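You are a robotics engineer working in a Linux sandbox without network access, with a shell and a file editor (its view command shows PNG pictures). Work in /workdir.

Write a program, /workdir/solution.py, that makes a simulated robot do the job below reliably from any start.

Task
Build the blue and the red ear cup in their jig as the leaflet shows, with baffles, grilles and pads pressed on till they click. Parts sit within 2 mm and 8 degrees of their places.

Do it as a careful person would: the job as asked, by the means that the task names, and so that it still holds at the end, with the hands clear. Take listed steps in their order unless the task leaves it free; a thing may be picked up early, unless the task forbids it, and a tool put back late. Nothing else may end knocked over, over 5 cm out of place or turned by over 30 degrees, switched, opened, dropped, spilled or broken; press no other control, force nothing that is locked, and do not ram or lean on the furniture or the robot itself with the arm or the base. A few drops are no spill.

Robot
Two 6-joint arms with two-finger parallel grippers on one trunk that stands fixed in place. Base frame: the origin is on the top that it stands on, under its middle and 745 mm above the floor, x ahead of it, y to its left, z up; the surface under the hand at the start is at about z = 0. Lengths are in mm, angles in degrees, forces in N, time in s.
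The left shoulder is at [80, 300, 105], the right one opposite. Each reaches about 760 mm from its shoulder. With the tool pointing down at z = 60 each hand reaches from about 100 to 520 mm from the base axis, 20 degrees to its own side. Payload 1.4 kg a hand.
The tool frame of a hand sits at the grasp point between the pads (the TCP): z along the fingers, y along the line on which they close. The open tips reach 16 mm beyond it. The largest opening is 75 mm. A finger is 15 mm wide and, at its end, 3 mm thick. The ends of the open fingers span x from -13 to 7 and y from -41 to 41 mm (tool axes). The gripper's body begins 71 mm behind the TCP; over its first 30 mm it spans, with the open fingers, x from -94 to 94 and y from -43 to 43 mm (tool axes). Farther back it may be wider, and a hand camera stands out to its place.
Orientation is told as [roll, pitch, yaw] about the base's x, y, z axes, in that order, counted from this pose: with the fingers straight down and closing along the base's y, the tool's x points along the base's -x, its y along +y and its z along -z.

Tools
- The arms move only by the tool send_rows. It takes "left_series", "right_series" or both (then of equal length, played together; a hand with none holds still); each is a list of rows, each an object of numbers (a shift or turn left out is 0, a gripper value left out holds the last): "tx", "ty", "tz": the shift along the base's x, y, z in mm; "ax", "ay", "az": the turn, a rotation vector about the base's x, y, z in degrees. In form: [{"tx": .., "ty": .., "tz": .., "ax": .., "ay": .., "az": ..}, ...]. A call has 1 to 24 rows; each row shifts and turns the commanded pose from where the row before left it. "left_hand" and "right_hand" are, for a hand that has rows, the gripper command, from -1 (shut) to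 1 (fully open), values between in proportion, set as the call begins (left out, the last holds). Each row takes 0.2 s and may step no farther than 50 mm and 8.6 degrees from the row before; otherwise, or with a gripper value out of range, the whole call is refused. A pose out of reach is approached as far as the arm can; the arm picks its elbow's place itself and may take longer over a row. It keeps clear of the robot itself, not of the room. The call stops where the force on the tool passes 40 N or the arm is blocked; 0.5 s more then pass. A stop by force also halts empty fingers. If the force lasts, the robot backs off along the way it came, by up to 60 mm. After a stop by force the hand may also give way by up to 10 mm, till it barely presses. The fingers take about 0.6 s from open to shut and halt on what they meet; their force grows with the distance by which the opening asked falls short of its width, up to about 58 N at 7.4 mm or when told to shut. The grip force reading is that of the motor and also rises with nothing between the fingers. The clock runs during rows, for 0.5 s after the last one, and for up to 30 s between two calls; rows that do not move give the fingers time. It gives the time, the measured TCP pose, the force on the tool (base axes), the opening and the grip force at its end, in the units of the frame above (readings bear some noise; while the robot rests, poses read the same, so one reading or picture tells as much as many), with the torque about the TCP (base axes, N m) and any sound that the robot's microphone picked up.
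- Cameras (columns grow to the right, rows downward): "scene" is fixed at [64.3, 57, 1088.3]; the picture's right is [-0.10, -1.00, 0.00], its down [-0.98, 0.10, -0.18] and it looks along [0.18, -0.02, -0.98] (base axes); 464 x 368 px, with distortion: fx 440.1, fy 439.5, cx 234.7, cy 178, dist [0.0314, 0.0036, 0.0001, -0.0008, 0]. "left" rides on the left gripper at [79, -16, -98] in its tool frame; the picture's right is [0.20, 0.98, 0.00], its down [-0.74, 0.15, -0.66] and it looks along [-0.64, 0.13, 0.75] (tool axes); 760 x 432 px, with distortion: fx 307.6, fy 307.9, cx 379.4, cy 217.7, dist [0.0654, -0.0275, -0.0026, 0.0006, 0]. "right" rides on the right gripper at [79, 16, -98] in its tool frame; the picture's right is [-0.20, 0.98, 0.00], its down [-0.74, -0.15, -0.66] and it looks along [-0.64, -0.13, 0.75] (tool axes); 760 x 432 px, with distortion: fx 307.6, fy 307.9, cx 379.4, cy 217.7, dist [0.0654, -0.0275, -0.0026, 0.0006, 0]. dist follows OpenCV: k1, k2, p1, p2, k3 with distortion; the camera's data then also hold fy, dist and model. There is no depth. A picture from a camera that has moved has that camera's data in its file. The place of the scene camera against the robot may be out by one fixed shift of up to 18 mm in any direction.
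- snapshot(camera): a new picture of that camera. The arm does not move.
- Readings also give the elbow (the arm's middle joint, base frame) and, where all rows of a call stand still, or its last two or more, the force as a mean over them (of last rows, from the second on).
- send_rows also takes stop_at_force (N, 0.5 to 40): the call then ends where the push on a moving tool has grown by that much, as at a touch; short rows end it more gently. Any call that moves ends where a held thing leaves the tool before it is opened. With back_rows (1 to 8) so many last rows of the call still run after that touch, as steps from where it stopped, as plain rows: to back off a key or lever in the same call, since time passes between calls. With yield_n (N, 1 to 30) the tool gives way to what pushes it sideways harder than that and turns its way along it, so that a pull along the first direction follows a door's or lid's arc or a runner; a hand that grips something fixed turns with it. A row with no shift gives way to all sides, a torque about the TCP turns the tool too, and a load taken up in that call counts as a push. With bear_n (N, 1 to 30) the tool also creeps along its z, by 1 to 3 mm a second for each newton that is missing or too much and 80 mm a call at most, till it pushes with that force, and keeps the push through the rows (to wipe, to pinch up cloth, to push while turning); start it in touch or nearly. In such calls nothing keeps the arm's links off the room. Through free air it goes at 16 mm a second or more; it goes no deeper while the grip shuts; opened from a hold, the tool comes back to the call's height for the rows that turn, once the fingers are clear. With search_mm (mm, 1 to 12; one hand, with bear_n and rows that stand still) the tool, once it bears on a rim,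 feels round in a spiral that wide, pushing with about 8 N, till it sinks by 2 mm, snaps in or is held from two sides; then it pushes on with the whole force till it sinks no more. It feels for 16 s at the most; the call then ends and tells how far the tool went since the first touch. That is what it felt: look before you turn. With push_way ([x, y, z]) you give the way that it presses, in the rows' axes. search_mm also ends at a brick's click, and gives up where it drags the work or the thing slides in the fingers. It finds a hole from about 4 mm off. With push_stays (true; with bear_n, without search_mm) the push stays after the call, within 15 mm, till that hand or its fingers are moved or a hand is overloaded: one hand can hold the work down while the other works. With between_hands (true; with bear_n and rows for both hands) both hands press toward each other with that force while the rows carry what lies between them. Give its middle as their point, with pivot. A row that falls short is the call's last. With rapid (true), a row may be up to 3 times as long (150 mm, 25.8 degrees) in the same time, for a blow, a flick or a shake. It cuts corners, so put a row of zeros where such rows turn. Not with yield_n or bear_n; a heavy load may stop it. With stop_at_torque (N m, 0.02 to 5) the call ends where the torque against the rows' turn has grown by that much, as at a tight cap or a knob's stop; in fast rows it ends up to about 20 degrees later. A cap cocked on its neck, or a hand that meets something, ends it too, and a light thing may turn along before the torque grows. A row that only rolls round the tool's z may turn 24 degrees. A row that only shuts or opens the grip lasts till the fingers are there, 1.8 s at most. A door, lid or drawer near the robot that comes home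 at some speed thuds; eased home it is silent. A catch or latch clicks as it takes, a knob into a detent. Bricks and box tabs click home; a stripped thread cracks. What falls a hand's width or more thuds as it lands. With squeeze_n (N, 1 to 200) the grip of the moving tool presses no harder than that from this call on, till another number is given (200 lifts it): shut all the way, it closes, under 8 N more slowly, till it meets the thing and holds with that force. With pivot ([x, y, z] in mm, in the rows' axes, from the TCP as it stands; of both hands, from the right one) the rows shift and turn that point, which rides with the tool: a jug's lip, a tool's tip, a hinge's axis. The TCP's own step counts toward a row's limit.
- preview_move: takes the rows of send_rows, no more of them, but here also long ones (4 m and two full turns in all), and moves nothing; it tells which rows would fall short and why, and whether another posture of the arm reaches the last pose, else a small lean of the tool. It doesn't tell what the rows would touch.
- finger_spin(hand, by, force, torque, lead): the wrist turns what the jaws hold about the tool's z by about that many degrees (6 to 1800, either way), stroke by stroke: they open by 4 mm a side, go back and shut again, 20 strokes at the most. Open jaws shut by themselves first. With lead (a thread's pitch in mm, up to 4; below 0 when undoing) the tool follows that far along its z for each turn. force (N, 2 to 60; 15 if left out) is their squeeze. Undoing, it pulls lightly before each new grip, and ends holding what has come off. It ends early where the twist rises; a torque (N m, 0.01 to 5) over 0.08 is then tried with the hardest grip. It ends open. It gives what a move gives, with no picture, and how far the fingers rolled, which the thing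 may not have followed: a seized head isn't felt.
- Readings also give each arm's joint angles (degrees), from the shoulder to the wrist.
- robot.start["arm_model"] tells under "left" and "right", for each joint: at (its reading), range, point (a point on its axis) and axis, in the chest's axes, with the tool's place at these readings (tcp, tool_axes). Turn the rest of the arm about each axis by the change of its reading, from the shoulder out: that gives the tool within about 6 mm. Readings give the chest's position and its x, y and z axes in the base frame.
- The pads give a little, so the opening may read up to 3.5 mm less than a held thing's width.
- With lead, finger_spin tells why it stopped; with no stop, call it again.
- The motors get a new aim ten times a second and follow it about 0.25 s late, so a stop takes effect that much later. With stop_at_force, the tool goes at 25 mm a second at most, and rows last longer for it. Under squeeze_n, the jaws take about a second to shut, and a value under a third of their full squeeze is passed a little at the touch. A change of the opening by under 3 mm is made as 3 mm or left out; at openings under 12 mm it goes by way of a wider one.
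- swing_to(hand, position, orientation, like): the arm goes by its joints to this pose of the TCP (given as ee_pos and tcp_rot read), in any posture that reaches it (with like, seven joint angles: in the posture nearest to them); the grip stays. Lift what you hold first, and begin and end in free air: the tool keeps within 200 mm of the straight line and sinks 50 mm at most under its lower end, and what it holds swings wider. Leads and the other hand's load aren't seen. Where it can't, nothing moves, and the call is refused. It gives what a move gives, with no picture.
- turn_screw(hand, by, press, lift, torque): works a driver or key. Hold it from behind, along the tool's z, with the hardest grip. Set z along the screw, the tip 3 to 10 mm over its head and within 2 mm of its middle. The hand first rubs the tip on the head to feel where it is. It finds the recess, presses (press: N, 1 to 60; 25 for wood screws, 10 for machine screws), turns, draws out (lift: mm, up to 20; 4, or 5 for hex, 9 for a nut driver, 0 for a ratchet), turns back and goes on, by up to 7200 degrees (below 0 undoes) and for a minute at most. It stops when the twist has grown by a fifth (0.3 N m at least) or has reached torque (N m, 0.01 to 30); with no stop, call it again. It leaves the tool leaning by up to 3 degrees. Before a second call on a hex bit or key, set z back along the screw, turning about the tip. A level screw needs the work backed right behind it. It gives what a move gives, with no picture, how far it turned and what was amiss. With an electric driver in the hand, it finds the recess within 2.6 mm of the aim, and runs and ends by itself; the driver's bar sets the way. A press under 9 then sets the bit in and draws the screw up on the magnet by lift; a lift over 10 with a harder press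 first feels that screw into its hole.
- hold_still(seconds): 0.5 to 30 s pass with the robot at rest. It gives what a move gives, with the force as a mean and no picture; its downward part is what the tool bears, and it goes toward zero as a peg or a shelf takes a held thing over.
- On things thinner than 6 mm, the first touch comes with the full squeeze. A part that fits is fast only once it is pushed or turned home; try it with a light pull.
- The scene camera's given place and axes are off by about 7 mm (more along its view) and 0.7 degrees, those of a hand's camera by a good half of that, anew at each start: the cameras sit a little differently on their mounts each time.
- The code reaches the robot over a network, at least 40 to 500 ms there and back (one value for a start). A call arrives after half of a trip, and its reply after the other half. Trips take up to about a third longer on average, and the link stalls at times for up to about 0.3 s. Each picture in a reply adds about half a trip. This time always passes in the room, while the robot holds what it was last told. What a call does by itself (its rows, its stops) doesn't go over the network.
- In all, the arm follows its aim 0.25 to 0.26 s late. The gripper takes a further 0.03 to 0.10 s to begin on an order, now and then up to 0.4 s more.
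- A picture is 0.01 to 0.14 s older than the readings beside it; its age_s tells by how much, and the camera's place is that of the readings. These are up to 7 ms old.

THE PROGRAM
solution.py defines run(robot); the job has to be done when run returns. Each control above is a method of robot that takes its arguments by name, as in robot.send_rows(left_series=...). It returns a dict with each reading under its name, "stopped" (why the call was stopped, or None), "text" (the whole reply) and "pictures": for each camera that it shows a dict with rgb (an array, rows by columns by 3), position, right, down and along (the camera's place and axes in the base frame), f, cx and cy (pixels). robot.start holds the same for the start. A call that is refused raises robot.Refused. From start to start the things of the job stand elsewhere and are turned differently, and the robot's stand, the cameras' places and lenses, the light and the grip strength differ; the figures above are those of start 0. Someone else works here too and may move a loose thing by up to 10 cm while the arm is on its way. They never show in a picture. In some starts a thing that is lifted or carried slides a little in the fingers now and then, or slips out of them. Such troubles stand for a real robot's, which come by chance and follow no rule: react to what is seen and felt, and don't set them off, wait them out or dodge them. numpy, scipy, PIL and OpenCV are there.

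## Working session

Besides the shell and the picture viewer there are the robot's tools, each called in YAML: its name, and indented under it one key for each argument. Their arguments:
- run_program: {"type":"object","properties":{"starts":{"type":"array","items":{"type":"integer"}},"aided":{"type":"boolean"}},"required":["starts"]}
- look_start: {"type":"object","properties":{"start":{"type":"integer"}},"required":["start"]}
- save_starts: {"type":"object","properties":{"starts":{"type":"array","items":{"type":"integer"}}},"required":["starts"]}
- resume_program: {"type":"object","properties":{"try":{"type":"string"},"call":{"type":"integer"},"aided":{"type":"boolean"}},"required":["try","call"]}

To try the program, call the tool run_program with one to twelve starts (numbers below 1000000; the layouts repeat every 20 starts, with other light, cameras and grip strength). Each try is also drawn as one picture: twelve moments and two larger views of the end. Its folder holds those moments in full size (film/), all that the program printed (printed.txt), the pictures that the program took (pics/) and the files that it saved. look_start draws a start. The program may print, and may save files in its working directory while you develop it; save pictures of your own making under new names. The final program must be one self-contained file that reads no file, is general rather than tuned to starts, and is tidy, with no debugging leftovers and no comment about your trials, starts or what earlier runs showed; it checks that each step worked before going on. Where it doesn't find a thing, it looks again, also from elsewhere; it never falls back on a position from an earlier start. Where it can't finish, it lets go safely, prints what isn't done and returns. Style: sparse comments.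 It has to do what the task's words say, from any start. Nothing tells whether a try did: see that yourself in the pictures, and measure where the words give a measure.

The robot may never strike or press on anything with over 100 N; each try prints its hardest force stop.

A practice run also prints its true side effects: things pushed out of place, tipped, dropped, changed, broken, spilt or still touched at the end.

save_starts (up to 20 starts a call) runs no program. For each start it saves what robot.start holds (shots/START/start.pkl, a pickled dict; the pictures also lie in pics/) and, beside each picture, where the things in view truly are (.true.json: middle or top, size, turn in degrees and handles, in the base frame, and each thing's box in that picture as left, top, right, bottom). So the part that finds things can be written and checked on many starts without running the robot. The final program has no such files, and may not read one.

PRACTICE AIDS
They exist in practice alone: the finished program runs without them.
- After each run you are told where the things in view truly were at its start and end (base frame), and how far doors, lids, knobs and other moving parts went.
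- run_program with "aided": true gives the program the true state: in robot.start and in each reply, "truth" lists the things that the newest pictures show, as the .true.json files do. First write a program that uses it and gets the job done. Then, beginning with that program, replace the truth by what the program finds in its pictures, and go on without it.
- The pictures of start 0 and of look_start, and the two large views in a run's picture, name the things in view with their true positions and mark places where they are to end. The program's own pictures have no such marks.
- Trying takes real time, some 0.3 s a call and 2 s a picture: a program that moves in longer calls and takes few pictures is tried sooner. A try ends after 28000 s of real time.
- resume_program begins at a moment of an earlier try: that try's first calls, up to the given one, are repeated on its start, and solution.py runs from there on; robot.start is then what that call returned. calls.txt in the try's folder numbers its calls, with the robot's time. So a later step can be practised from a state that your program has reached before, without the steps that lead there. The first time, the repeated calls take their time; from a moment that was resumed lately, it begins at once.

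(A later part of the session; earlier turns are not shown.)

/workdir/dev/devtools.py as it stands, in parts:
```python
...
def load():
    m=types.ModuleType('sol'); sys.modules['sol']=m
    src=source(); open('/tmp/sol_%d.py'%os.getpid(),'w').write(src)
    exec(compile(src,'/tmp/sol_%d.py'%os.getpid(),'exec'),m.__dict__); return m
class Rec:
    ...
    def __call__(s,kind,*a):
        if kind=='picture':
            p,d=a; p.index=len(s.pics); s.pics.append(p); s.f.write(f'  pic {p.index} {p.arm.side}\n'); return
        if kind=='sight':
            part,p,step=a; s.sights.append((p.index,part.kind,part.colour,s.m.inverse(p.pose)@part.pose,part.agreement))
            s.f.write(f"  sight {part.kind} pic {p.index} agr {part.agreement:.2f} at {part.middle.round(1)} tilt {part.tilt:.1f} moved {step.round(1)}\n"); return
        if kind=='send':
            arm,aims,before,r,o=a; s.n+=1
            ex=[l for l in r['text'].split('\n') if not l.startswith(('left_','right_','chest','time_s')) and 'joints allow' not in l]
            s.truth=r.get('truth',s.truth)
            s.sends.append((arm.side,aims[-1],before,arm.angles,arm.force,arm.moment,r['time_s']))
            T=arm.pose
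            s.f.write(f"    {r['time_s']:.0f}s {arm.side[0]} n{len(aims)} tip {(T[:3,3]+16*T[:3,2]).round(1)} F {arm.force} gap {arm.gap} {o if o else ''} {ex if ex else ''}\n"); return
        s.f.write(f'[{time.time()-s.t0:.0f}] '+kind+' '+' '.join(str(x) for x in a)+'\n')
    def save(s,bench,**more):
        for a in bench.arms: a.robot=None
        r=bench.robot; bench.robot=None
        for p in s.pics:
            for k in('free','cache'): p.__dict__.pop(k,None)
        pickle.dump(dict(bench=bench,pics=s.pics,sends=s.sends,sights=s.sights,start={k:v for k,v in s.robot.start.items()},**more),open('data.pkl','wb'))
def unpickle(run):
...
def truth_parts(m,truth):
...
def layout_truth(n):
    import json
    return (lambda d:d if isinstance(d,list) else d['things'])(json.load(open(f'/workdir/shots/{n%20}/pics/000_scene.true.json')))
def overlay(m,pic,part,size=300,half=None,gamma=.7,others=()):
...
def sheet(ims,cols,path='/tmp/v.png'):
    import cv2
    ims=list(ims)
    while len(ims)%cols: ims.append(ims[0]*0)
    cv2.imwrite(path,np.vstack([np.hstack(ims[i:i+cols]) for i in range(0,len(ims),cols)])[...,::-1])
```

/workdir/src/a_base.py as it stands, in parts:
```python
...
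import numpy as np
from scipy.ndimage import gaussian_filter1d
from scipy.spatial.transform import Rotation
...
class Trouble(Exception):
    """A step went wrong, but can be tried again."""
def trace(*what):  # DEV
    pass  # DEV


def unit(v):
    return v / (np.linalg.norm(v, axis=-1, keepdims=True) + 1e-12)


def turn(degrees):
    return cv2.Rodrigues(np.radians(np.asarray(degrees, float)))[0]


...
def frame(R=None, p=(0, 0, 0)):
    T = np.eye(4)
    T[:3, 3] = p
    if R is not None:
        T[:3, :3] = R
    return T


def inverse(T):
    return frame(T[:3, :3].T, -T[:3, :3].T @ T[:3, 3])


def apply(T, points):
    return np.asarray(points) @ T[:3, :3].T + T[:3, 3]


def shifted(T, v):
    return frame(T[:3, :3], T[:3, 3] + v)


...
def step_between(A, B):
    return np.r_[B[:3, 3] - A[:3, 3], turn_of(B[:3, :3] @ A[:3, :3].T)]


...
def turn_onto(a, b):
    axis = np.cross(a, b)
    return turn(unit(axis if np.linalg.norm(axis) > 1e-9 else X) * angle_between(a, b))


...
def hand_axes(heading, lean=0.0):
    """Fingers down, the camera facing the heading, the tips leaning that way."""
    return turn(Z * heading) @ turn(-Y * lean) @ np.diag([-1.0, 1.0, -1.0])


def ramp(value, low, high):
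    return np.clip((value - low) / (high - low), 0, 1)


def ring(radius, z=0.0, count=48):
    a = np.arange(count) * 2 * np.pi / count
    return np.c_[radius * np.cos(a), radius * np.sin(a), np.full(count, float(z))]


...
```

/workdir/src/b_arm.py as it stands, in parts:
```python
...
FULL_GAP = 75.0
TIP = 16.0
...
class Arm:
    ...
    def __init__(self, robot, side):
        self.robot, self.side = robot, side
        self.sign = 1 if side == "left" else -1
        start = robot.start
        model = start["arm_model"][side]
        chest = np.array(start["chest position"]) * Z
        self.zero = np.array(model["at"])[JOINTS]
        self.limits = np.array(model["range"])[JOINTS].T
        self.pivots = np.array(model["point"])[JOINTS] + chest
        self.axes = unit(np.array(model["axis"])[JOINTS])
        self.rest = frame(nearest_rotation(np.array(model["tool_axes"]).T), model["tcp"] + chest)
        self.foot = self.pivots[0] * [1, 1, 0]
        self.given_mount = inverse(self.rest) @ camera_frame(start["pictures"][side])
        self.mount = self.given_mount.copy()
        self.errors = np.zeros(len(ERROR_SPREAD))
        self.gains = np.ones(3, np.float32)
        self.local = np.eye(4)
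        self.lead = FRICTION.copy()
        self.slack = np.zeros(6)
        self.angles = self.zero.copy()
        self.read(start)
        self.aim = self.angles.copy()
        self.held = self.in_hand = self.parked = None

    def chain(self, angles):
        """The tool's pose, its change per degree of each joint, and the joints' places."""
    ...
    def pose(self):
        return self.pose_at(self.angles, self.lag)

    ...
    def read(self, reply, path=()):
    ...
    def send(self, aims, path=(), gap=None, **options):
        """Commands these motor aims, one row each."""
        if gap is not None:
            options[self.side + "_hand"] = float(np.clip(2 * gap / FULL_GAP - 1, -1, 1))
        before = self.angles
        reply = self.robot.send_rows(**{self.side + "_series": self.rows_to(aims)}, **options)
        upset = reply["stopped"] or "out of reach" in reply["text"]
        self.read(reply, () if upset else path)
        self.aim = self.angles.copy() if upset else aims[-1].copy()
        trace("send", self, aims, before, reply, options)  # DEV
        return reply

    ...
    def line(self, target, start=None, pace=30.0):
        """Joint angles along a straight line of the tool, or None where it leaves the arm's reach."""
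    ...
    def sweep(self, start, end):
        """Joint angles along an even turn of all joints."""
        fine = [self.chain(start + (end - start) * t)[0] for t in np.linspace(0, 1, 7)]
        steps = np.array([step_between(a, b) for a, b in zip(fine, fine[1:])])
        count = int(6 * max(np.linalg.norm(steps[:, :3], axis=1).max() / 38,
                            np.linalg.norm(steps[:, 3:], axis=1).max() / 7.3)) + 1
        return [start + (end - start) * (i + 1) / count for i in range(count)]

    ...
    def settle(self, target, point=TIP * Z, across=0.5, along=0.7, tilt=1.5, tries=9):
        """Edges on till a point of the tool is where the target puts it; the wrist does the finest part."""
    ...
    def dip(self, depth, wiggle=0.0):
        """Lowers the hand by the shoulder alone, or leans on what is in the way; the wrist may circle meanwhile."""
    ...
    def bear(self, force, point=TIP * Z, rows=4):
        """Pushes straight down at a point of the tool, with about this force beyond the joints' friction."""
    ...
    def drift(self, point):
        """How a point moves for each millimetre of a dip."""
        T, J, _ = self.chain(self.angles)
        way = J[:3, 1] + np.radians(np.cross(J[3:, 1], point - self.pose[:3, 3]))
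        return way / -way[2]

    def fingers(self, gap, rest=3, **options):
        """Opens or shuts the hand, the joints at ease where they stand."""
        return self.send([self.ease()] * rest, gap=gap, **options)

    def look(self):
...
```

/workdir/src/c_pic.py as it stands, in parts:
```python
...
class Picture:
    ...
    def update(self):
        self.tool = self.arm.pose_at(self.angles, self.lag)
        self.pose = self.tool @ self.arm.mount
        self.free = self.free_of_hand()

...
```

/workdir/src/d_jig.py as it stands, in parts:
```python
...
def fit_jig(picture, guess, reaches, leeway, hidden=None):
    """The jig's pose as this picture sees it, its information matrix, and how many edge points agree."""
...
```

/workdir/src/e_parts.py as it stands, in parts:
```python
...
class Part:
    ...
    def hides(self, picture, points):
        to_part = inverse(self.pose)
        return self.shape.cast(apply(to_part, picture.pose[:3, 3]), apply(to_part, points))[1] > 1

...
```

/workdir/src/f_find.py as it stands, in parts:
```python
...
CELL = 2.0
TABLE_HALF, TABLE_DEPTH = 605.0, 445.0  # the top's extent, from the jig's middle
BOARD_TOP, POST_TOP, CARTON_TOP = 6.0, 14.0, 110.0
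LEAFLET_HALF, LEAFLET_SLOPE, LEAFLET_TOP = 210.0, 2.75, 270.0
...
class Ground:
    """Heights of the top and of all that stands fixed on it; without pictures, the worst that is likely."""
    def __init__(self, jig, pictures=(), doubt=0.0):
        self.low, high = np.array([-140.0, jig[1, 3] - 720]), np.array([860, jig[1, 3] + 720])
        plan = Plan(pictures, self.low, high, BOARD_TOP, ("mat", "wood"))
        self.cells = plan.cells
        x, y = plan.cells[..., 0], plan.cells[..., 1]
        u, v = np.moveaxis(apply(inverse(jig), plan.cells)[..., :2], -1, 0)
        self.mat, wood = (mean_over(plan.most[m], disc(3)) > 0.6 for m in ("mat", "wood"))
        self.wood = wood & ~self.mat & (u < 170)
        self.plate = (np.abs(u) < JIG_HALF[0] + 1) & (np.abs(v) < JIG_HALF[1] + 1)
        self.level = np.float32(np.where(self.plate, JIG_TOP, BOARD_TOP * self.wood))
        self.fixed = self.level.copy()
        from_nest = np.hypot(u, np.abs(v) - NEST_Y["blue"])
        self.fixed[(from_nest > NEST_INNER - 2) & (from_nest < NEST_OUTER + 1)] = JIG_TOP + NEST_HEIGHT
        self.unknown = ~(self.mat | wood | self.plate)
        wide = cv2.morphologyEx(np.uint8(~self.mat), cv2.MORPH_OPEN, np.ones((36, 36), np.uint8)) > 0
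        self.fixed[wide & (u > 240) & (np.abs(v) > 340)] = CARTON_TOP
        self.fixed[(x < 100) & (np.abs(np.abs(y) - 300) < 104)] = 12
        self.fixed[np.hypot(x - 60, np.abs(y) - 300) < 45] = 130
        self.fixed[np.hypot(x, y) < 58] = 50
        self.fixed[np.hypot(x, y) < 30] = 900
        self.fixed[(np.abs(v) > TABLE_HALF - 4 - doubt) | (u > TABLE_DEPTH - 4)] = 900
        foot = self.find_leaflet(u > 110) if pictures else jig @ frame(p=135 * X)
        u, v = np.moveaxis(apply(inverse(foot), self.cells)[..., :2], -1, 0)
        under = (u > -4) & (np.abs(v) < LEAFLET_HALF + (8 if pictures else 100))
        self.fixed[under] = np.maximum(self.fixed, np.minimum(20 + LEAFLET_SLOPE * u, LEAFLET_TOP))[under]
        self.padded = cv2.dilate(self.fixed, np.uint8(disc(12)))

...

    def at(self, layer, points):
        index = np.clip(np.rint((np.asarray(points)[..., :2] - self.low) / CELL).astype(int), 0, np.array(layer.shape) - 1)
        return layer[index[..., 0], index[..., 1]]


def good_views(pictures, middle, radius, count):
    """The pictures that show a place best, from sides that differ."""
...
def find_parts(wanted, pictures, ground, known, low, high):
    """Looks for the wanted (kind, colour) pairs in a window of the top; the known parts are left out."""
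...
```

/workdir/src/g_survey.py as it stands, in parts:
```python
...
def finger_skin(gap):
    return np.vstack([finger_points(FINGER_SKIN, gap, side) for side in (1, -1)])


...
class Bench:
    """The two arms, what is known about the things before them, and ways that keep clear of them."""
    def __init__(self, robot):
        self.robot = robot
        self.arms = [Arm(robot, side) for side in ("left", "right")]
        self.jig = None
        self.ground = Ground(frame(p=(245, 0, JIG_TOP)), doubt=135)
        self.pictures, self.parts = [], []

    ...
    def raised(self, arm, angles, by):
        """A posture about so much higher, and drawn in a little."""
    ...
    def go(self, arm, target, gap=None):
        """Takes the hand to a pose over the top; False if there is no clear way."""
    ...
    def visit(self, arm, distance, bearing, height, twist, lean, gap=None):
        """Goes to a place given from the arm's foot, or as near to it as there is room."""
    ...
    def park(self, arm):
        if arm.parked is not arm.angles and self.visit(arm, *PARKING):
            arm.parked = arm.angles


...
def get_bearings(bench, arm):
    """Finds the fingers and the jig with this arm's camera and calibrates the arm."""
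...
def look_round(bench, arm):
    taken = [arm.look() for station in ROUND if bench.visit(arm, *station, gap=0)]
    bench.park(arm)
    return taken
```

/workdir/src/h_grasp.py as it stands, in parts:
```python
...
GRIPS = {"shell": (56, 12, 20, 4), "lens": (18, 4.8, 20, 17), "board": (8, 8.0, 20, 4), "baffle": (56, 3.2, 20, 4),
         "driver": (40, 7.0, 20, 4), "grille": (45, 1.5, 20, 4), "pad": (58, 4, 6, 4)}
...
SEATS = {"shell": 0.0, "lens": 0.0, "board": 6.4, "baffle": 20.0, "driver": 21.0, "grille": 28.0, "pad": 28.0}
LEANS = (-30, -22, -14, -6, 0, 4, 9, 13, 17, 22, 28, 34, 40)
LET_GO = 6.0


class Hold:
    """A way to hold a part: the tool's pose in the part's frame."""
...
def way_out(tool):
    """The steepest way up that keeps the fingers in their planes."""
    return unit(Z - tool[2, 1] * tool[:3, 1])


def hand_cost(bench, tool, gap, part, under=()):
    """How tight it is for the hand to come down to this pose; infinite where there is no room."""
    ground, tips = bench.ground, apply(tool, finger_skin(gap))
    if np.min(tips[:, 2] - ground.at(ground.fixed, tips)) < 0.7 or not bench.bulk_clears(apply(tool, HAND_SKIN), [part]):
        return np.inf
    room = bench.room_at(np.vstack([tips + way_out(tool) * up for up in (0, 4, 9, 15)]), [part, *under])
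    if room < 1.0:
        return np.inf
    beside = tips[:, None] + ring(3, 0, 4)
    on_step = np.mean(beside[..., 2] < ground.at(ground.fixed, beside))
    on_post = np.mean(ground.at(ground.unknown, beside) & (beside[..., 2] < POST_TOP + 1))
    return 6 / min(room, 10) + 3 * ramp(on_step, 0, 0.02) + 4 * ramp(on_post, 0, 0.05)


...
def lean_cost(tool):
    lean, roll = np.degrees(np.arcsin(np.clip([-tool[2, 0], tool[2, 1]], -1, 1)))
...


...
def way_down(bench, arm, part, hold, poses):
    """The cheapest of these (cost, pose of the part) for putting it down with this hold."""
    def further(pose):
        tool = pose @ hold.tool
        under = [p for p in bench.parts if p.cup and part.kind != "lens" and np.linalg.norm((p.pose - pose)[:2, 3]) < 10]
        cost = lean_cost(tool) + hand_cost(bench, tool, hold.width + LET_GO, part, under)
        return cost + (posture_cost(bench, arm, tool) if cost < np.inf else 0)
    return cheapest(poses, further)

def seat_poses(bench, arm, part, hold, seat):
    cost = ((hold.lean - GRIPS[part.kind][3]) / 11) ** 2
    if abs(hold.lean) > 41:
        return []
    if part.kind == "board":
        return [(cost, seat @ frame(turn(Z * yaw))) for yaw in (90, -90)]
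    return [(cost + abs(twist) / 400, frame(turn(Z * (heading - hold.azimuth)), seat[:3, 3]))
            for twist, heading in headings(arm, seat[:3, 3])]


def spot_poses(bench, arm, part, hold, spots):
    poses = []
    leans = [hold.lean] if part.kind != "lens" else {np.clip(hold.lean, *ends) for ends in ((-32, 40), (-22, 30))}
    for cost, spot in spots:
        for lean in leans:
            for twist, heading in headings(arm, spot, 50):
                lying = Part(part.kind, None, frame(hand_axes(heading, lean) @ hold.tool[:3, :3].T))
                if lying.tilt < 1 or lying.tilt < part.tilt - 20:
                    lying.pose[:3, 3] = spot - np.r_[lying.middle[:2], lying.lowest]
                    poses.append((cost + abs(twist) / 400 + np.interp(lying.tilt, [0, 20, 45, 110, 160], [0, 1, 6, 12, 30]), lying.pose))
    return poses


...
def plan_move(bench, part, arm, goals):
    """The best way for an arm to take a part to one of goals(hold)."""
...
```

View /tmp/v.png

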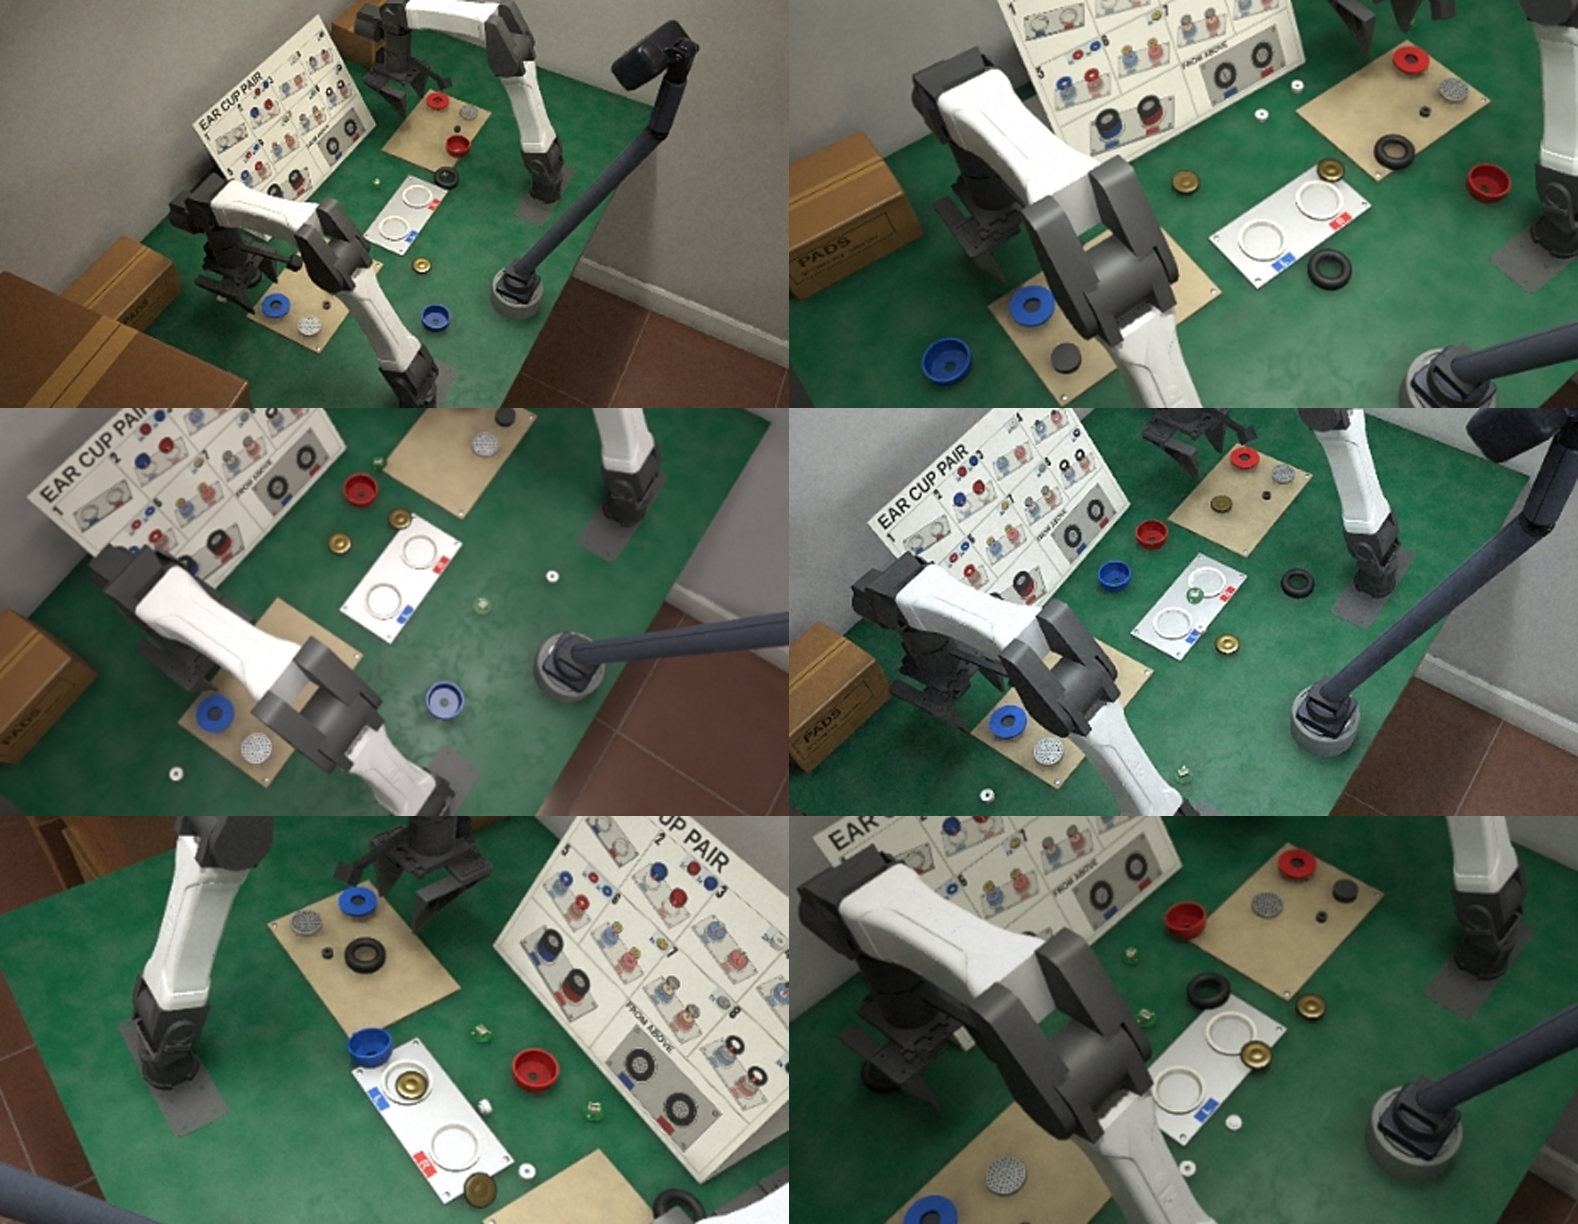

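```bash
cd /workdir; python - <<'E'
p='src/b_arm.py'; s=open(p).read()
s=s.replace('''        self.held = self.in_hand = self.parked = None
''','''        self.held = self.in_hand = self.parked = None
        self.snaps = 0
''')
s=s.replace('''        self.aim = self.angles.copy() if upset else aims[-1].copy()
''','''        self.aim = self.angles.copy() if upset else aims[-1].copy()
        self.snaps += any(line.startswith("heard") and ("snap" in line or "click" in line) for line in reply["text"].splitlines())
''')
open(p,'w').write(s)

p='src/a_base.py'; s=open(p).read()
s=s.replace("from scipy.ndimage import gaussian_filter1d","from scipy.ndimage import distance_transform_edt, gaussian_filter1d")
open(p,'w').write(s)

p='src/f_find.py'; s=open(p).read()
s=s.replace('''        self.level = np.float32(np.where(self.plate, JIG_TOP, BOARD_TOP * self.wood))
        self.fixed = self.level.copy()
''','''        self.unknown = ~(self.mat | wood | self.plate)
        nearest = tuple(distance_transform_edt(~(self.mat | wood), return_distances=False, return_indices=True))
        self.level = np.float32(np.where(self.plate, JIG_TOP, BOARD_TOP * self.wood[nearest]))
        self.fixed = self.level.copy()
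''')
s=s.replace('''        self.unknown = ~(self.mat | wood | self.plate)
        wide =''','''        wide =''')
s=s.replace('''    def at(self, layer, points):''','''    def account_for(self, part):
        """The top is bare where a part hid it, but for the post that it may rest on."""
        distance = np.linalg.norm((self.cells - part.middle)[..., :2], axis=-1)
        self.unknown &= distance > part.shape.radius + 9
        if part.lowest > BOARD_TOP + 4 and part.kind in ("baffle", "grille") and not self.at(self.plate, part.middle):
            self.unknown |= distance < POST_RADIUS

    def at(self, layer, points):''')
s=s.replace("BOARD_TOP, POST_TOP, CARTON_TOP = 6.0, 14.0, 110.0","BOARD_TOP, POST_TOP, POST_RADIUS, CARTON_TOP = 6.0, 14.0, 18.0, 110.0")
open(p,'w').write(s)

p='src/h_grasp.py'; s=open(p).read()
s=s.replace('''def hand_cost(bench, tool, gap, part, under=()):
    """How tight it is for the hand to come down to this pose; infinite where there is no room."""
    ground, tips = bench.ground, apply(tool, finger_skin(gap))
''','''def hand_cost(bench, tool, gap, part):
    """How tight it is for the hand to come down to this pose; infinite where there is no room."""
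    ground, tips = bench.ground, apply(tool, finger_skin(gap))
    under = [p for p in bench.parts if p.cup and SEATS[part.kind] >= SEATS["baffle"] and tips[:, 2].min() > JIG_TOP + 22
             and np.linalg.norm((p.middle - apply(tool, TIP * Z))[:2]) < 15]
''')
s=s.replace('''        under = [p for p in bench.parts if p.cup and part.kind != "lens" and np.linalg.norm((p.pose - pose)[:2, 3]) < 10]
        cost = lean_cost(tool) + hand_cost(bench, tool, hold.width + LET_GO, part, under)
''','''        cost = lean_cost(tool) + hand_cost(bench, tool, hold.width + LET_GO, part)
''')
s=s.replace('''def seat_poses(bench, arm, part, hold, seat):
    cost = ((hold.lean - GRIPS[part.kind][3]) / 11) ** 2
    if abs(hold.lean) > 41:
''','''def seat_poses(arm, part, hold, seat):
    cost = ((hold.lean - GRIPS[part.kind][3]) / 11) ** 2
    if abs(hold.lean) > 41 or np.linalg.norm((seat[:3, 3] - arm.foot)[:2]) > 400 + 5 * hold.lean + 70:
''')
s=s.replace('''def spot_poses(bench, arm, part, hold, spots):''','''def free_spots(bench, part, arms):
    """Places on the bare mat that these arms reach well, with their costs."""
    ground, radius = bench.ground, part.shape.radius
    places = ground.cells * [1, 1, 0]
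    room = distance_transform_edt(~ground.unknown & (ground.fixed == 0)) * CELL
    for other in bench.parts:
        if other is not part:
            room = np.minimum(room, np.linalg.norm((places - other.middle)[..., :2], axis=-1) - other.shape.radius)
    cost = np.where(room > radius + 8, 3 * ramp(radius + 30 - room, 0, 22), np.inf)
    for arm in arms:
        cost += ((np.linalg.norm(places - arm.foot, axis=-1) - 310) / 120) ** 4 + 3 * ramp(-places[..., 0], -150, -90)
    for middle in NEST_Y.values():
        cost[np.linalg.norm((places - apply(bench.jig, middle * Y))[..., :2], axis=-1) < NEST_ROOM + radius + 8] = np.inf
    spots = []
    while len(spots) < 5 and cost.min() < 25:
        index = np.unravel_index(np.argmin(cost), cost.shape)
        spots.append((cost[index], places[index]))
        cost[np.linalg.norm(places - places[index], axis=-1) < 45] = np.inf
    return spots


def spot_poses(arm, part, hold, spots):''')
s=s.replace("LET_GO = 6.0\n","LET_GO = 6.0\nNEST_ROOM = 45.0\n")
open(p,'w').write(s)
E
cat > src/i_handle.py <<'E'
# ---------------------------------------------------------------- taking and putting

# The height over its seat at which each kind of part is first guided, and the most at which it comes to rest.
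MOUTHS = {"shell": (4.0, 1.5), "lens": (2.6, 1.2), "board": (4.5, 1.5), "baffle": (4.0, 3.4), "driver": (7.0, 1.5),
          "grille": (4.5, 9.0), "pad": (7.5, 9.0)}
# The opening with which the parts that click are pressed on.
PRESS_GAPS = {"baffle": 36, "grille": 26, "pad": 41}


class Lost(Trouble):
    """A part is not where it was believed to be."""

    def __init__(self, part):
        super().__init__("a %s is not where it was" % part.kind)
        self.part = part


def beside(bench, part):
    return [p for p in bench.parts if p is not part and np.linalg.norm((p.middle - part.middle)[:2]) < 85]


def sight(bench, picture, part, reaches, leeway, least=0.35):
    """Fits a part afresh to one picture; False if it is not seen there."""
    before = part.pose
    part.fit([picture], reaches, leeway, beside(bench, part), slack=0.01)
    trace("sight", part, picture, step_between(before, part.pose))  # DEV
    if part.agreement < least:
        part.pose = before
    return part.agreement >= least


def gripping(arm):
    return arm.held is not None and abs(arm.gap - arm.width + 1.5) < 4.5


def sight_held(bench, arm, picture):
    """Measures how the part sits in the fingers."""
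    part = arm.held
    part.pose = picture.tool @ arm.in_hand
    if not gripping(arm):
        raise Lost(part)
    if not sight(bench, picture, part, (3, 2, 1, 0.7), [1.5, 1.5, 1, 2, 2, 3], 0.55):
        fits = []
        for swing in (0, -12, 12, -25, 25):
            part.pose = picture.tool @ frame(turn(Y * swing), TIP * Z) @ shifted(arm.in_hand, -TIP * Z)
            sight(bench, picture, part, (5, 3, 2, 1, 0.7), [3, 3, 3, 6, 6, 6], 0)
            fits.append((part.agreement - abs(swing) / 400, part.pose))
        part.agreement, part.pose = max(fits, key=lambda f: f[0])
        if part.agreement < 0.25:
            part.pose = picture.tool @ arm.in_hand
    arm.in_hand = inverse(picture.tool) @ part.pose


def in_cup(bench, colour, kind):
    return next((p for p in bench.parts if p.cup == colour and p.kind == kind), None)


def seat_of(bench, colour, kind):
    return bench.jig @ frame(p=(0, NEST_Y[colour], SEATS[kind]))


def look_at_cup(bench, arm, colour):
    """A picture, with the arm's pose made to agree with the jig and the cup in it."""
    picture = arm.look()

    def agree(change):
        arm.local = change @ arm.local
        picture.update()
        if arm.held:
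            arm.held.pose = picture.tool @ arm.in_hand

    agree(np.eye(4))
    near = [p for p in bench.parts if np.linalg.norm(p.middle - bench.jig[:3, 3]) < 150]
    seen, _, count, share = fit_jig(picture, bench.jig, (13, 9, 6, 4, 2, 2), [4, 4, 3, 0.7, 0.7, 0.7],
                                    lambda points: np.any([p.hides(picture, points) for p in near], 0))
    trace("anchor", count, round(share, 2), step_between(bench.jig, seen).round(2))  # DEV
    if count >= 40 and share > 0.4:
        agree(bench.jig @ inverse(seen))
    shell = in_cup(bench, colour, "shell")
    if shell:
        seat = shell.pose
        if sight(bench, picture, shell, (2, 1, 0.7), [0.8, 0.8, 0.6, 0.05, 0.05, 0.05], 0.3):
            agree(frame(p=(seat - shell.pose)[:3, 3]))
        shell.pose = seat
    return picture


def come_down(arm, target, across=0.8):
    """Lowers the hand to a pose without going beyond it."""
    arm.move(shifted(target, 3 * Z), pace=8, rest=1, care=1)
    arm.settle(target, across=across, along=0.5)


def as_gripped(part, in_hand):
    """How a part comes to lie between the pads as they shut on it."""
    middle = frame(p=Z * (GRIPS[part.kind][1] + 2))
    held = in_hand @ middle
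    R = held[:3, :3]
    if part.kind == "board":
        wall = R[:, np.argmax(np.abs(R[1, :2]))]
        R = turn_onto(wall, Y * np.sign(wall[1])) @ R
    else:
        R = turn_onto(R[:, 2], R[:, 2] * [1, 0, 1]) @ R
    return frame(R, held[:3, 3] * [1, 0, 1]) @ inverse(middle)


def take(bench, part, move):
    arm, hold = move.arm, move.hold
    bench.park(bench.other(arm))
    tool = part.pose @ hold.tool
    part.failed.append((arm, tool[:3, :3]))
    if not any(bench.go(arm, shifted(tool, way_out(tool) * up), move.opening) for up in (42, 32, 22)):
        raise Trouble("there is no clear way to a " + part.kind)
    picture = arm.look()
    if not sight(bench, picture, part, (4, 3, 2, 1), [5, 5, 1.5, 3, 3, 8]):
        raise Lost(part)
    for other in beside(bench, part):
        if not other.cup:
            sight(bench, picture, other, (3, 2, 1), [4, 4, 1.5, 2, 2, 5], 0.5)
    tool = part.pose @ hold.tool
    arm.move(shifted(tool, way_out(tool) * (part.shape.height - GRIPS[part.kind][1] + 6)), pace=10, rest=2, care=1)
    if not sight(bench, arm.look(), part, (2, 1, 0.7), [2, 2, 1, 2, 2, 3]):
        raise Lost(part)
    come_down(arm, part.pose @ hold.tool)
    trace("miss", step_between(part.pose @ hold.tool @ frame(p=TIP * Z), arm.pose @ frame(p=TIP * Z)).round(1))  # DEV
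    arm.held, arm.in_hand, arm.width = part, as_gripped(part, inverse(arm.pose) @ part.pose), hold.width
    arm.fingers(0, squeeze_n=GRIPS[part.kind][2], rest=7)
    trace("gripped", part.kind, hold.width, arm.gap)  # DEV
    if not gripping(arm):
        raise Lost(part)
    arm.move(shifted(arm.pose, 22 * Z), pace=8, rest=2)
    sight_held(bench, arm, arm.look())
    part.failed = []


def let_go(arm, up):
    part = arm.held
    part.pose = arm.pose @ arm.in_hand
    arm.fingers(arm.width + LET_GO, rest=4)
    arm.held = None
    arm.move(shifted(arm.pose, up * Z), pace=6, rest=2)


def put_down(bench, arm, goal):
    """Sets the held part down on the mat."""
    part = arm.held
    if not any(bench.go(arm, shifted(goal, up * Z) @ inverse(arm.in_hand)) for up in (28, 18)):
        raise Trouble("there is no clear way to a free place")
    sight_held(bench, arm, arm.look())
    part.pose = goal
    come_down(arm, shifted(goal, (2 - part.lowest) * Z) @ inverse(arm.in_hand), 2.0)
    arm.dip(6)
    let_go(arm, 35)
    if not sight(bench, arm.look(), part, (4, 3, 2, 1), [3, 3, 2, 8, 8, 8], 0.55):
        raise Lost(part)


def off_seat(bench, picture, part, colour):
    """How far the part is from its seat, across the line of sight: sideways and upward."""
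    miss = part.pose[:3, 3] - seat_of(bench, colour, part.kind)[:3, 3] + (part.pose[:3, 2] - Z) * part.shape.height
    ray = unit(part.middle - picture.pose[:3, 3])
    sideways = unit(np.cross(ray, Z))
    upward = np.cross(sideways, ray)
    return np.array([miss @ sideways, miss @ upward / upward[2]])


def rests_well(bench, picture, part, colour, highest):
    sideways, upward = off_seat(bench, picture, part, colour)
    trace("rests", part.kind, (part.pose - seat_of(bench, colour, part.kind))[:3, 3].round(2), round(part.tilt, 1), round(sideways, 2), round(upward, 2))  # DEV
    return abs(sideways) < 1.6 and -2.5 < upward < highest + 0.6 and part.tilt < 3 + 45 / part.shape.radius


def put_in(bench, arm, colour, R):
    """Sets the held part, turned as R, into its place in the cup."""
    part = arm.held
    seat = frame(R, seat_of(bench, colour, part.kind)[:3, 3])
    mouth, rest = MOUTHS[part.kind]
    clear = max(mouth, SHAPES["shell"].height - SEATS[part.kind] if part.kind != "shell" else 0)
    hover = mouth + 2.5

    def tool(shift):
        return shifted(seat, shift) @ inverse(arm.in_hand)

    def height():
        return (arm.pose @ arm.in_hand - seat)[2, 3]

    def line_up(offset):
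        for _ in range(4):
            sight_held(bench, arm, look_at_cup(bench, arm, colour))
            way = arm.drift(seat[:3, 3] + mouth * Z)
            miss = (part.pose - seat)[:3, 3] + way * (height() - mouth + 1) - (mouth - 1) * Z - offset
            trace("aim", miss.round(2), round(height(), 2), round(part.tilt, 1))  # DEV
            if np.linalg.norm(miss) < 0.5 and part.tilt < 2.5 and height() < hover + 2:
                break
            arm.settle(tool(offset + (mouth - 1) * Z - way * (hover - mouth + 1)), arm.in_hand[:3, 3], 0.3, 1.0, 1.2)

    def lower():
        for extra, wiggle in ((1, 0), (3, 0), (4, 1.0), (4, 2.5)):
            arm.dip(max(height(), 0) + extra, wiggle)
            trace("dipped", wiggle, (arm.pose @ arm.in_hand - seat)[:3, 3].round(2), arm.force)  # DEV
            if height() < min(rest, mouth) - 0.8 and extra > 1:
                break
        if height() < mouth - 0.8:
            arm.bear(6, arm.in_hand[:3, 3])
            trace("borne", (arm.pose @ arm.in_hand - seat)[:3, 3].round(2), arm.force)  # DEV
            arm.bear(1, arm.in_hand[:3, 3], 2)

    if not any(bench.go(arm, tool((clear + up) * Z)) for up in (22, 14)):
        raise Trouble("there is no clear way to the %s cup" % colour)
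    sight_held(bench, arm, look_at_cup(bench, arm, colour))
    if hand_cost(bench, tool(0 * Z), arm.width + LET_GO - 2, part) + lean_cost(tool(0 * Z)) == np.inf:
        raise Trouble("a %s sits badly in the fingers" % part.kind)
    for up in ([clear + 3] if clear > hover else []) + [hover + 2]:
        arm.move(tool(up * Z), pace=6, rest=1, care=1)
        arm.settle(tool(up * Z), arm.in_hand[:3, 3], 1.0, 2.0)
    for offset in [0 * Z, 0 * Z, *ring(0.7, 0, 4)]:
        line_up(offset)
        lower()
        picture = look_at_cup(bench, arm, colour)
        sight_held(bench, arm, picture)
        if rests_well(bench, picture, part, colour, rest):
            break
        arm.move(shifted(arm.pose, (hover + 1 - height()) * Z), pace=3, rest=2)
    else:
        raise Trouble("a %s does not go into the %s cup" % (part.kind, colour))
    let_go(arm, clear + 16)
    picture = look_at_cup(bench, arm, colour)
    if not sight(bench, picture, part, (2, 1, 0.7), [1, 1, 2, 3, 3, 3], 0.25):
        raise Lost(part)
    if not rests_well(bench, picture, part, colour, rest):
        raise Trouble("a %s does not rest well in the %s cup" % (part.kind, colour))


def press(bench, arm, part, colour):
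    """Presses a part on till it clicks."""
    seat = seat_of(bench, colour, part.kind)
    R = hand_axes(np.degrees(np.arctan2(-arm.pose[0, 1], arm.pose[1, 1])), 0)
    tool = frame(R, np.r_[seat[:2, 3], part.pose[2, 3] + part.shape.height] - TIP * R[:, 2])
    arm.move(shifted(tool, 8 * Z), pace=8, gap=PRESS_GAPS[part.kind], rest=2)
    come_down(arm, shifted(tool, 1.5 * Z))
    arm.dip(4)
    before = arm.snaps
    for force in (5, 10, 15, 20, 25, 30, 35):
        arm.bear(force)
        trace("press", force, step_between(tool @ frame(p=TIP * Z), arm.pose @ frame(p=TIP * Z)).round(1), arm.force)  # DEV
        if arm.snaps > before or arm.force[2] > 34:
            break
    arm.bear(0, rows=3)
    arm.move(shifted(tool, 25 * Z), pace=8, rest=2)
    picture = look_at_cup(bench, arm, colour)
    sight(bench, picture, part, (2, 1, 0.7), [1, 1, 2, 3, 3, 3], 0)
    if not rests_well(bench, picture, part, colour, 1.0) or arm.snaps == before:
        raise Trouble("a %s has not clicked onto the %s cup" % (part.kind, colour))


E
cat > src/j_main.py <<'E'
# ---------------------------------------------------------------- the job

def needed(bench):
    """The (kind, colour) pairs of the parts that are not known yet."""
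    wanted = [(kind, colour if kind in ("shell", "baffle") else None) for kind in SEATS for colour in NEST_Y]
    for part in bench.parts + bench.covered:
        wanted.remove((part.kind, part.colour))
    return wanted


def take_stock(bench, pictures, middle=None):
    """Looks for the unknown parts in these pictures, about a place or on the whole top."""
    half = np.array([150, 150]) if middle is not None else np.array([335, TABLE_HALF])
    middle = middle[:2] if middle is not None else np.array([385, bench.jig[1, 3]])
    found = find_parts(needed(bench), pictures, bench.ground, bench.parts, middle - half, middle + half)
    for part in found:
        bench.ground.account_for(part)
        trace("found", part.kind, part.colour, part.middle.round(1), round(part.tilt), round(part.agreement, 2))  # DEV
    bench.parts += found


def look_about(bench, arm, place):
    """Pictures of a place from several sides."""
    out = place - arm.foot
    distance, bearing = np.hypot(*out[:2]), np.degrees(np.arctan2(out[1], out[0])) * arm.sign
    lean = float(np.clip((distance - 330) / 9, 0, 25))
    taken = []
    for twist, height in ((0, 150), (60, 130), (-60, 130)):
        if bench.visit(arm, np.clip(distance, 200, 400), bearing, height, twist * (1 - lean / 40), lean, gap=0):
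            taken.append(arm.look())
    return taken


def search(bench, kind, colour):
    """Looks for a missing part: where it was last seen, then all over the top."""
    def missing():
        return not loose(bench, kind, colour)

    while bench.lost and missing():
        place = bench.lost.pop()
        arm = min(bench.arms, key=lambda a: np.linalg.norm(place - a.foot))
        bench.park(bench.other(arm))
        take_stock(bench, look_about(bench, arm, place), place)
    if missing():
        pictures = []
        for arm in bench.arms:
            bench.park(bench.other(arm))
            pictures += look_round(bench, arm)
        take_stock(bench, pictures)
    if missing():
        raise Trouble("no %s was found for the %s cup" % (kind, colour))


def loose(bench, kind, colour):
    """The loose parts that would do, those on the cup's side first."""
    return sorted((p for p in bench.parts if p.kind == kind and p.colour in (None, colour) and not p.cup),
                  key=lambda p: -p.middle[1] * NEST_Y[colour])


def nearest_arm(bench, place):
    return min(bench.arms, key=lambda arm: np.linalg.norm(place - arm.foot))


def plan_aside(bench, part, taker):
    """The best move of a part to a free place from which the taker can get it."""
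    moves = []
    for arm in bench.arms:
        spots = free_spots(bench, part, [arm, taker or arm])
        moves.append(plan_move(bench, part, arm, lambda hold: spot_poses(arm, part, hold, spots)))
    return min(moves, key=lambda move: move.cost)


def move_aside(bench, part, move):
    trace("plan aside", part.kind, part.middle.round(), round(move.cost, 1), move.arm and (move.arm.side, move.hold.azimuth, move.hold.lean, move.goal[:3, 3].round()))  # DEV
    if move.arm is None:
        raise Trouble("a %s can't be got at" % part.kind)
    take(bench, part, move)
    put_down(bench, move.arm, move.goal)


def free_hand(bench, arm):
    """Puts down what the hand still holds."""
    part, hold = arm.held, Hold(arm.held.kind, 0, 0)
    hold.tool, hold.width = inverse(arm.in_hand), arm.width
    hold.lean = np.degrees(np.arctan2(-hold.tool[2, 0], -hold.tool[2, 2]))
    part.pose = arm.pose @ arm.in_hand
    goal = way_down(bench, arm, part, hold, spot_poses(arm, part, hold, free_spots(bench, part, [arm]), 180))[1]
    if goal is None:
        raise Trouble("there is no free place for a " + part.kind)
    put_down(bench, arm, goal)


def advance(bench, kind, colour):
    """Makes one move toward having this kind of part in the cup."""
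    for arm in bench.arms:
        if arm.held:
            free_hand(bench, arm)
    if not loose(bench, kind, colour):
        search(bench, kind, colour)
    seat = seat_of(bench, colour, kind)
    part = loose(bench, kind, colour)[0]
    for other in bench.parts:
        if not other.cup and other is not part and np.linalg.norm((other.middle - seat[:3, 3])[:2]) < NEST_ROOM + other.shape.radius:
            return move_aside(bench, other, plan_aside(bench, other, None))
    move = min((plan_move(bench, part, arm, lambda hold: seat_poses(arm, part, hold, seat)) for arm in bench.arms),
               key=lambda move: move.cost)
    trace("plan", kind, colour, part.middle.round(), round(move.cost, 1), move.arm and (move.arm.side, move.hold.azimuth, move.hold.lean))  # DEV
    if move.cost > 7:
        aside = plan_aside(bench, part, nearest_arm(bench, seat[:3, 3]))
        if aside.cost + 4 < move.cost or move.arm is None:
            return move_aside(bench, part, aside)
    take(bench, part, move)
    put_in(bench, move.arm, colour, move.goal[:3, :3])
    if kind in PRESS_GAPS:
        press(bench, move.arm, part, colour)
    part.cup, part.pose = colour, frame(move.goal[:3, :3], seat[:3, 3])
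    if kind == "baffle":
        in_cup(bench, colour, "shell").shape = CLOSED_CUP
        bench.covered += [p for p in bench.parts if p.cup == colour and p.kind != "shell"]
        bench.parts = [p for p in bench.parts if p not in bench.covered]


def recover(bench, trouble):
    """Takes the hands up and forgets the parts that are lost."""
    lost = [trouble.part] if isinstance(trouble, Lost) else []
    for arm in bench.arms:
        if arm.held and not gripping(arm):
            arm.held.pose = arm.pose @ arm.in_hand
            lost.append(arm.held)
            arm.held = None
            arm.fingers(min(max(arm.gap, arm.width if arm.pose[2, 3] < 45 else 0) + LET_GO, FULL_GAP), rest=4)
        if arm.pose[2, 3] < 75:
            arm.run(arm.sweep(arm.angles, bench.raised(arm, arm.angles, 80 - arm.pose[2, 3])), rest=2)
    for part in lost:
        if part in bench.parts:
            bench.parts.remove(part)
            bench.lost.append(part.middle)


def survey(bench):
    for arm in bench.arms:
        arm.move(shifted(arm.pose, [-130, 0, 35]))
    for arm in bench.arms:
        bench.park(bench.other(arm))
        get_bearings(bench, arm)
        bench.pictures += look_round(bench, arm)
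    bench.ground = Ground(bench.jig, bench.pictures)
    take_stock(bench, bench.pictures)


def build(bench, kind, colour):
    for attempt in range(12):
        try:
            advance(bench, kind, colour)
        except Trouble as trouble:
            print("Trying again:", trouble)
            trace("TROUBLE", trouble)  # DEV
            recover(bench, trouble)
        if any(p.kind == kind and p.cup == colour for p in bench.parts + bench.covered):
            return
    raise Trouble("the %s of the %s cup could not be fitted" % (kind, colour))


def run(robot):
    bench = Bench(robot)
    trace("bench", bench)  # DEV
    steps = [(kind, colour) for kind in SEATS for colour in NEST_Y]
    try:
        survey(bench)
        while steps:
            build(bench, *steps[0])
            steps.pop(0)
        print("Both cups are built.")
    except (Trouble, robot.Refused) as trouble:
        print("Stopped: %s. Not done: %s." % (trouble, ", ".join("%s %s" % step[::-1] for step in steps)))
    for arm in bench.arms:
        bench.park(arm)
E
python - <<'E'
p='/workdir/src/g_survey.py'; s=open(p).read()
s=s.replace("self.pictures, self.parts = [], []","self.pictures, self.parts, self.covered, self.lost = [], [], [], []")
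open(p,'w').write(s)
p='/workdir/src/b_arm.py'; s=open(p).read()
s=s.replace("self.held = self.in_hand = self.parked = None","self.held = self.in_hand = self.width = self.parked = None")
open(p,'w').write(s)
p='/workdir/src/h_grasp.py'; s=open(p).read()
s=s.replace("def spot_poses(arm, part, hold, spots):","def spot_poses(arm, part, hold, spots, most_tilt):")
s=s.replace("if lying.tilt < 1 or lying.tilt < part.tilt - 20:","if lying.tilt < most_tilt:")
open(p,'w').write(s)
p='/workdir/src/j_main.py'; s=open(p).read()
s=s.replace("lambda hold: spot_poses(arm, part, hold, spots)))","lambda hold: spot_poses(arm, part, hold, spots, max(1, part.tilt - 20))))")
open(p,'w').write(s)
p='/workdir/dev/devtools.py'; s=open(p).read()
s=s.replace("        if kind=='picture':","        if kind=='bench': s.bench=a[0]; return\n        if kind=='picture':")
open(p,'w').write(s)
E
cat > /workdir/dev/stub.py <<'E'
import sys; sys.path.insert(0,'/workdir/dev')
import devtools, traceback
def run(robot):
    m=devtools.load(); rec=devtools.Rec(m,robot)
    try: m.run(robot)
    except Exception: rec('EXC',traceback.format_exc()); print('EXC')
    rec.save(rec.bench)
E
cp dev/stub.py solution.py; python dev/t7.py 012_start21 012_start22 012_start26 011_start0
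```

```text
012_start21 times 1 12 14 ('leaflet', np.float32(0.95376694), array([504. , -83.4,   6. ]), array([ 0.,  0., -3.]))
      baffle 0.83 [-0.4  1.   0.2] 1 0       baffle 0.83 [ 0.7 -1.2 -1.1] 2 0       shell 0.96 [-0.5  2.2 -0. ] 0 0       shell 0.75 [-0.4  0.9 -0.3] 0 0       pad 0.76 [0.3 1.3 1.6] 1 0       pad 0.55 [-0.3  1.  -0.6] 7 7       driver 0.59 [ 0.5 -0.7 -0.4] 0 0       driver 0.50 [-0.9  2.4 -0.8] 0 0   BAD grille 0.43 [  4.1 -11.   -7.4] 8 0 [ 321.1 -446.     8.6]
  BAD grille 0.37 [ 1.8 10.7 -1.3] 22 0 [318.8 275.7  14.7]
      board 0.71 [0.  1.1 1.1] 0 0   BAD board 0.61 [-70.2 296.3   7.7] 0 0 [324.8 166.3  14.7]
      lens 0.93 [-1.   0.8  2.2] 2 0   BAD lens 0.60 [-116.8 -243.6    0.1] 1 0 [390.2  47.4   5.1]

012_start22 times 1 10 14 ('leaflet', np.float32(0.9358763), array([514. , -55.1,   6. ]), array([ 0. ,  0. , -1.5]))
      baffle 0.80 [-0.6 -0.2  0.2] 1 0       baffle 0.83 [ 0.8 -0.9 -0.3] 1 0       shell 0.95 [-1.3 -0.5  1.2] 0 0       shell 0.81 [ 0.8 -0.3  0.1] 1 0       pad 0.88 [ 0.8 -0.2  0.5] 0 0       pad 0.79 [-0.6  0.2  0.7] 0 0       driver 0.80 [ 0.7  0.3 -0.8] 0 0       driver 0.57 [0.2 0.1 0.3] 0 0       grille 0.80 [-0.   0.2 -0.4] 2 0   BAD grille 0.50 [ 4.7 -9.7 -3.7] 17 0 [ 321.7 -394.7   12.3]
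      board 0.76 [ 0.  -0.4  2.3] 1 0       board 0.62 [-0.2 -1.2  2.6] 2 0       lens 0.88 [ 0.5 -0.8  0.6] 1 0       lens 0.87 [ 0.7 -0.6  0.4] 2 0 
012_start26 times 1 9 12 ('leaflet', np.float32(0.9429873), array([508. ,  -7.4,   6. ]), array([0., 0., 3.]))
      baffle 0.84 [ 1.4  1.6 -0.5] 1 0       baffle 0.85 [-0.1 -0.4 -0.9] 1 0       shell 0.97 [-0.4  2.2  1.1] 0 0       shell 0.86 [0.3 1.6 1.2] 1 0   BAD pad 0.84 [173.1 342.1   6.7] 1 0 [340.1 120.1  14.7]
      pad 0.71 [-0.   0.5  0.8] 0 0       driver 0.59 [-0.2  0.9  0.1] 1 0       driver 0.57 [ 0.3  2.1 -0.3] 0 0   BAD grille 0.47 [ 2.5 -7.6 -1.7] 19 0 [ 319.5 -442.6   14.3]
      board 0.71 [0.3 1.8 0.8] 21 20       board 0.69 [0.7 1.6 0.1] 5 0       lens 0.85 [0.4 1.6 0.9] 0 0 
011_start0 times 1 8 14 ('leaflet', np.float32(0.9578203), array([524. , -11.1,   6. ]), array([0., 0., 3.]))
      baffle 0.80 [-1.3 -0.8 -0.5] 0 0       baffle 0.87 [ 2.5 -1.1 -0.2] 1 0       shell 0.82 [-1.2 -0.   1. ] 1 0       shell 0.77 [1.5 0.3 2.4] 1 0       pad 0.84 [0.9 0.9 0.9] 0 0       pad 0.81 [ 2.4 -0.3  0.2] 0 0       driver 0.55 [ 0.6  0.5 -0.2] 0 0       driver 0.48 [-1.1 -1.   1. ] 1 0       grille 0.72 [ 2.2 -1.1 -1.2] 6 0       grille 0.67 [-1.4  0.3 -2.4] 8 4       board 0.79 [1.  0.4 1.6] 2 0       board 0.74 [-2.5 -0.8  1.9] 3 0       lens 0.67 [ 0.8 -0.1  1.7] 40 43   BAD lens 0.55 [ 82.5 156.2   2.5] 138 43 [530.5 -99.8  10.5]
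```

```bash
cd /workdir; cat > /tmp/t.py <<'E'
import sys; sys.path.insert(0,'/workdir/dev')
import devtools as D, numpy as np
np.set_printoptions(precision=2,suppress=True,linewidth=200)
m=D.load(); ims=[]
for run,n in (('012_start21',1),('012_start26',6)):
    d=D.unpickle(run); b=d['bench']; P=d['pics']
    for p in D.truth_parts(m,D.layout_truth(n)):
        if p.kind!='grille': continue
        v=m.good_views(P,p.middle,22,5); z=p.middle
        p.fit(v,(3,2,1.5),[3,3,2,2,2,2]); print(p.t['foot_top_z'],p.middle-z,p.tilt,p.agreement,len(v))
        for i,pic in enumerate((v*2)[:5]):
            ims.append(D.overlay(m,pic,p,240))
D.sheet(ims,5)
E
python /tmp/t.py
```

```text
[12.0, 19.0] [ 0.37  0.78 -0.38] 1.6988556277964102 0.6663885676543303 5
[12.0, 19.0] [ 0.71 -0.54 -1.16] 0.6508951874228889 0.6562489331523075 3
[12.0, 19.0] [ 1.55  0.91 -0.83] 1.2495557944320643 0.6994913798411879 5
[12.0, 19.0] [ 0.01 -0.02 -1.42] 0.31320356141708483 0.713526557538674 3
```

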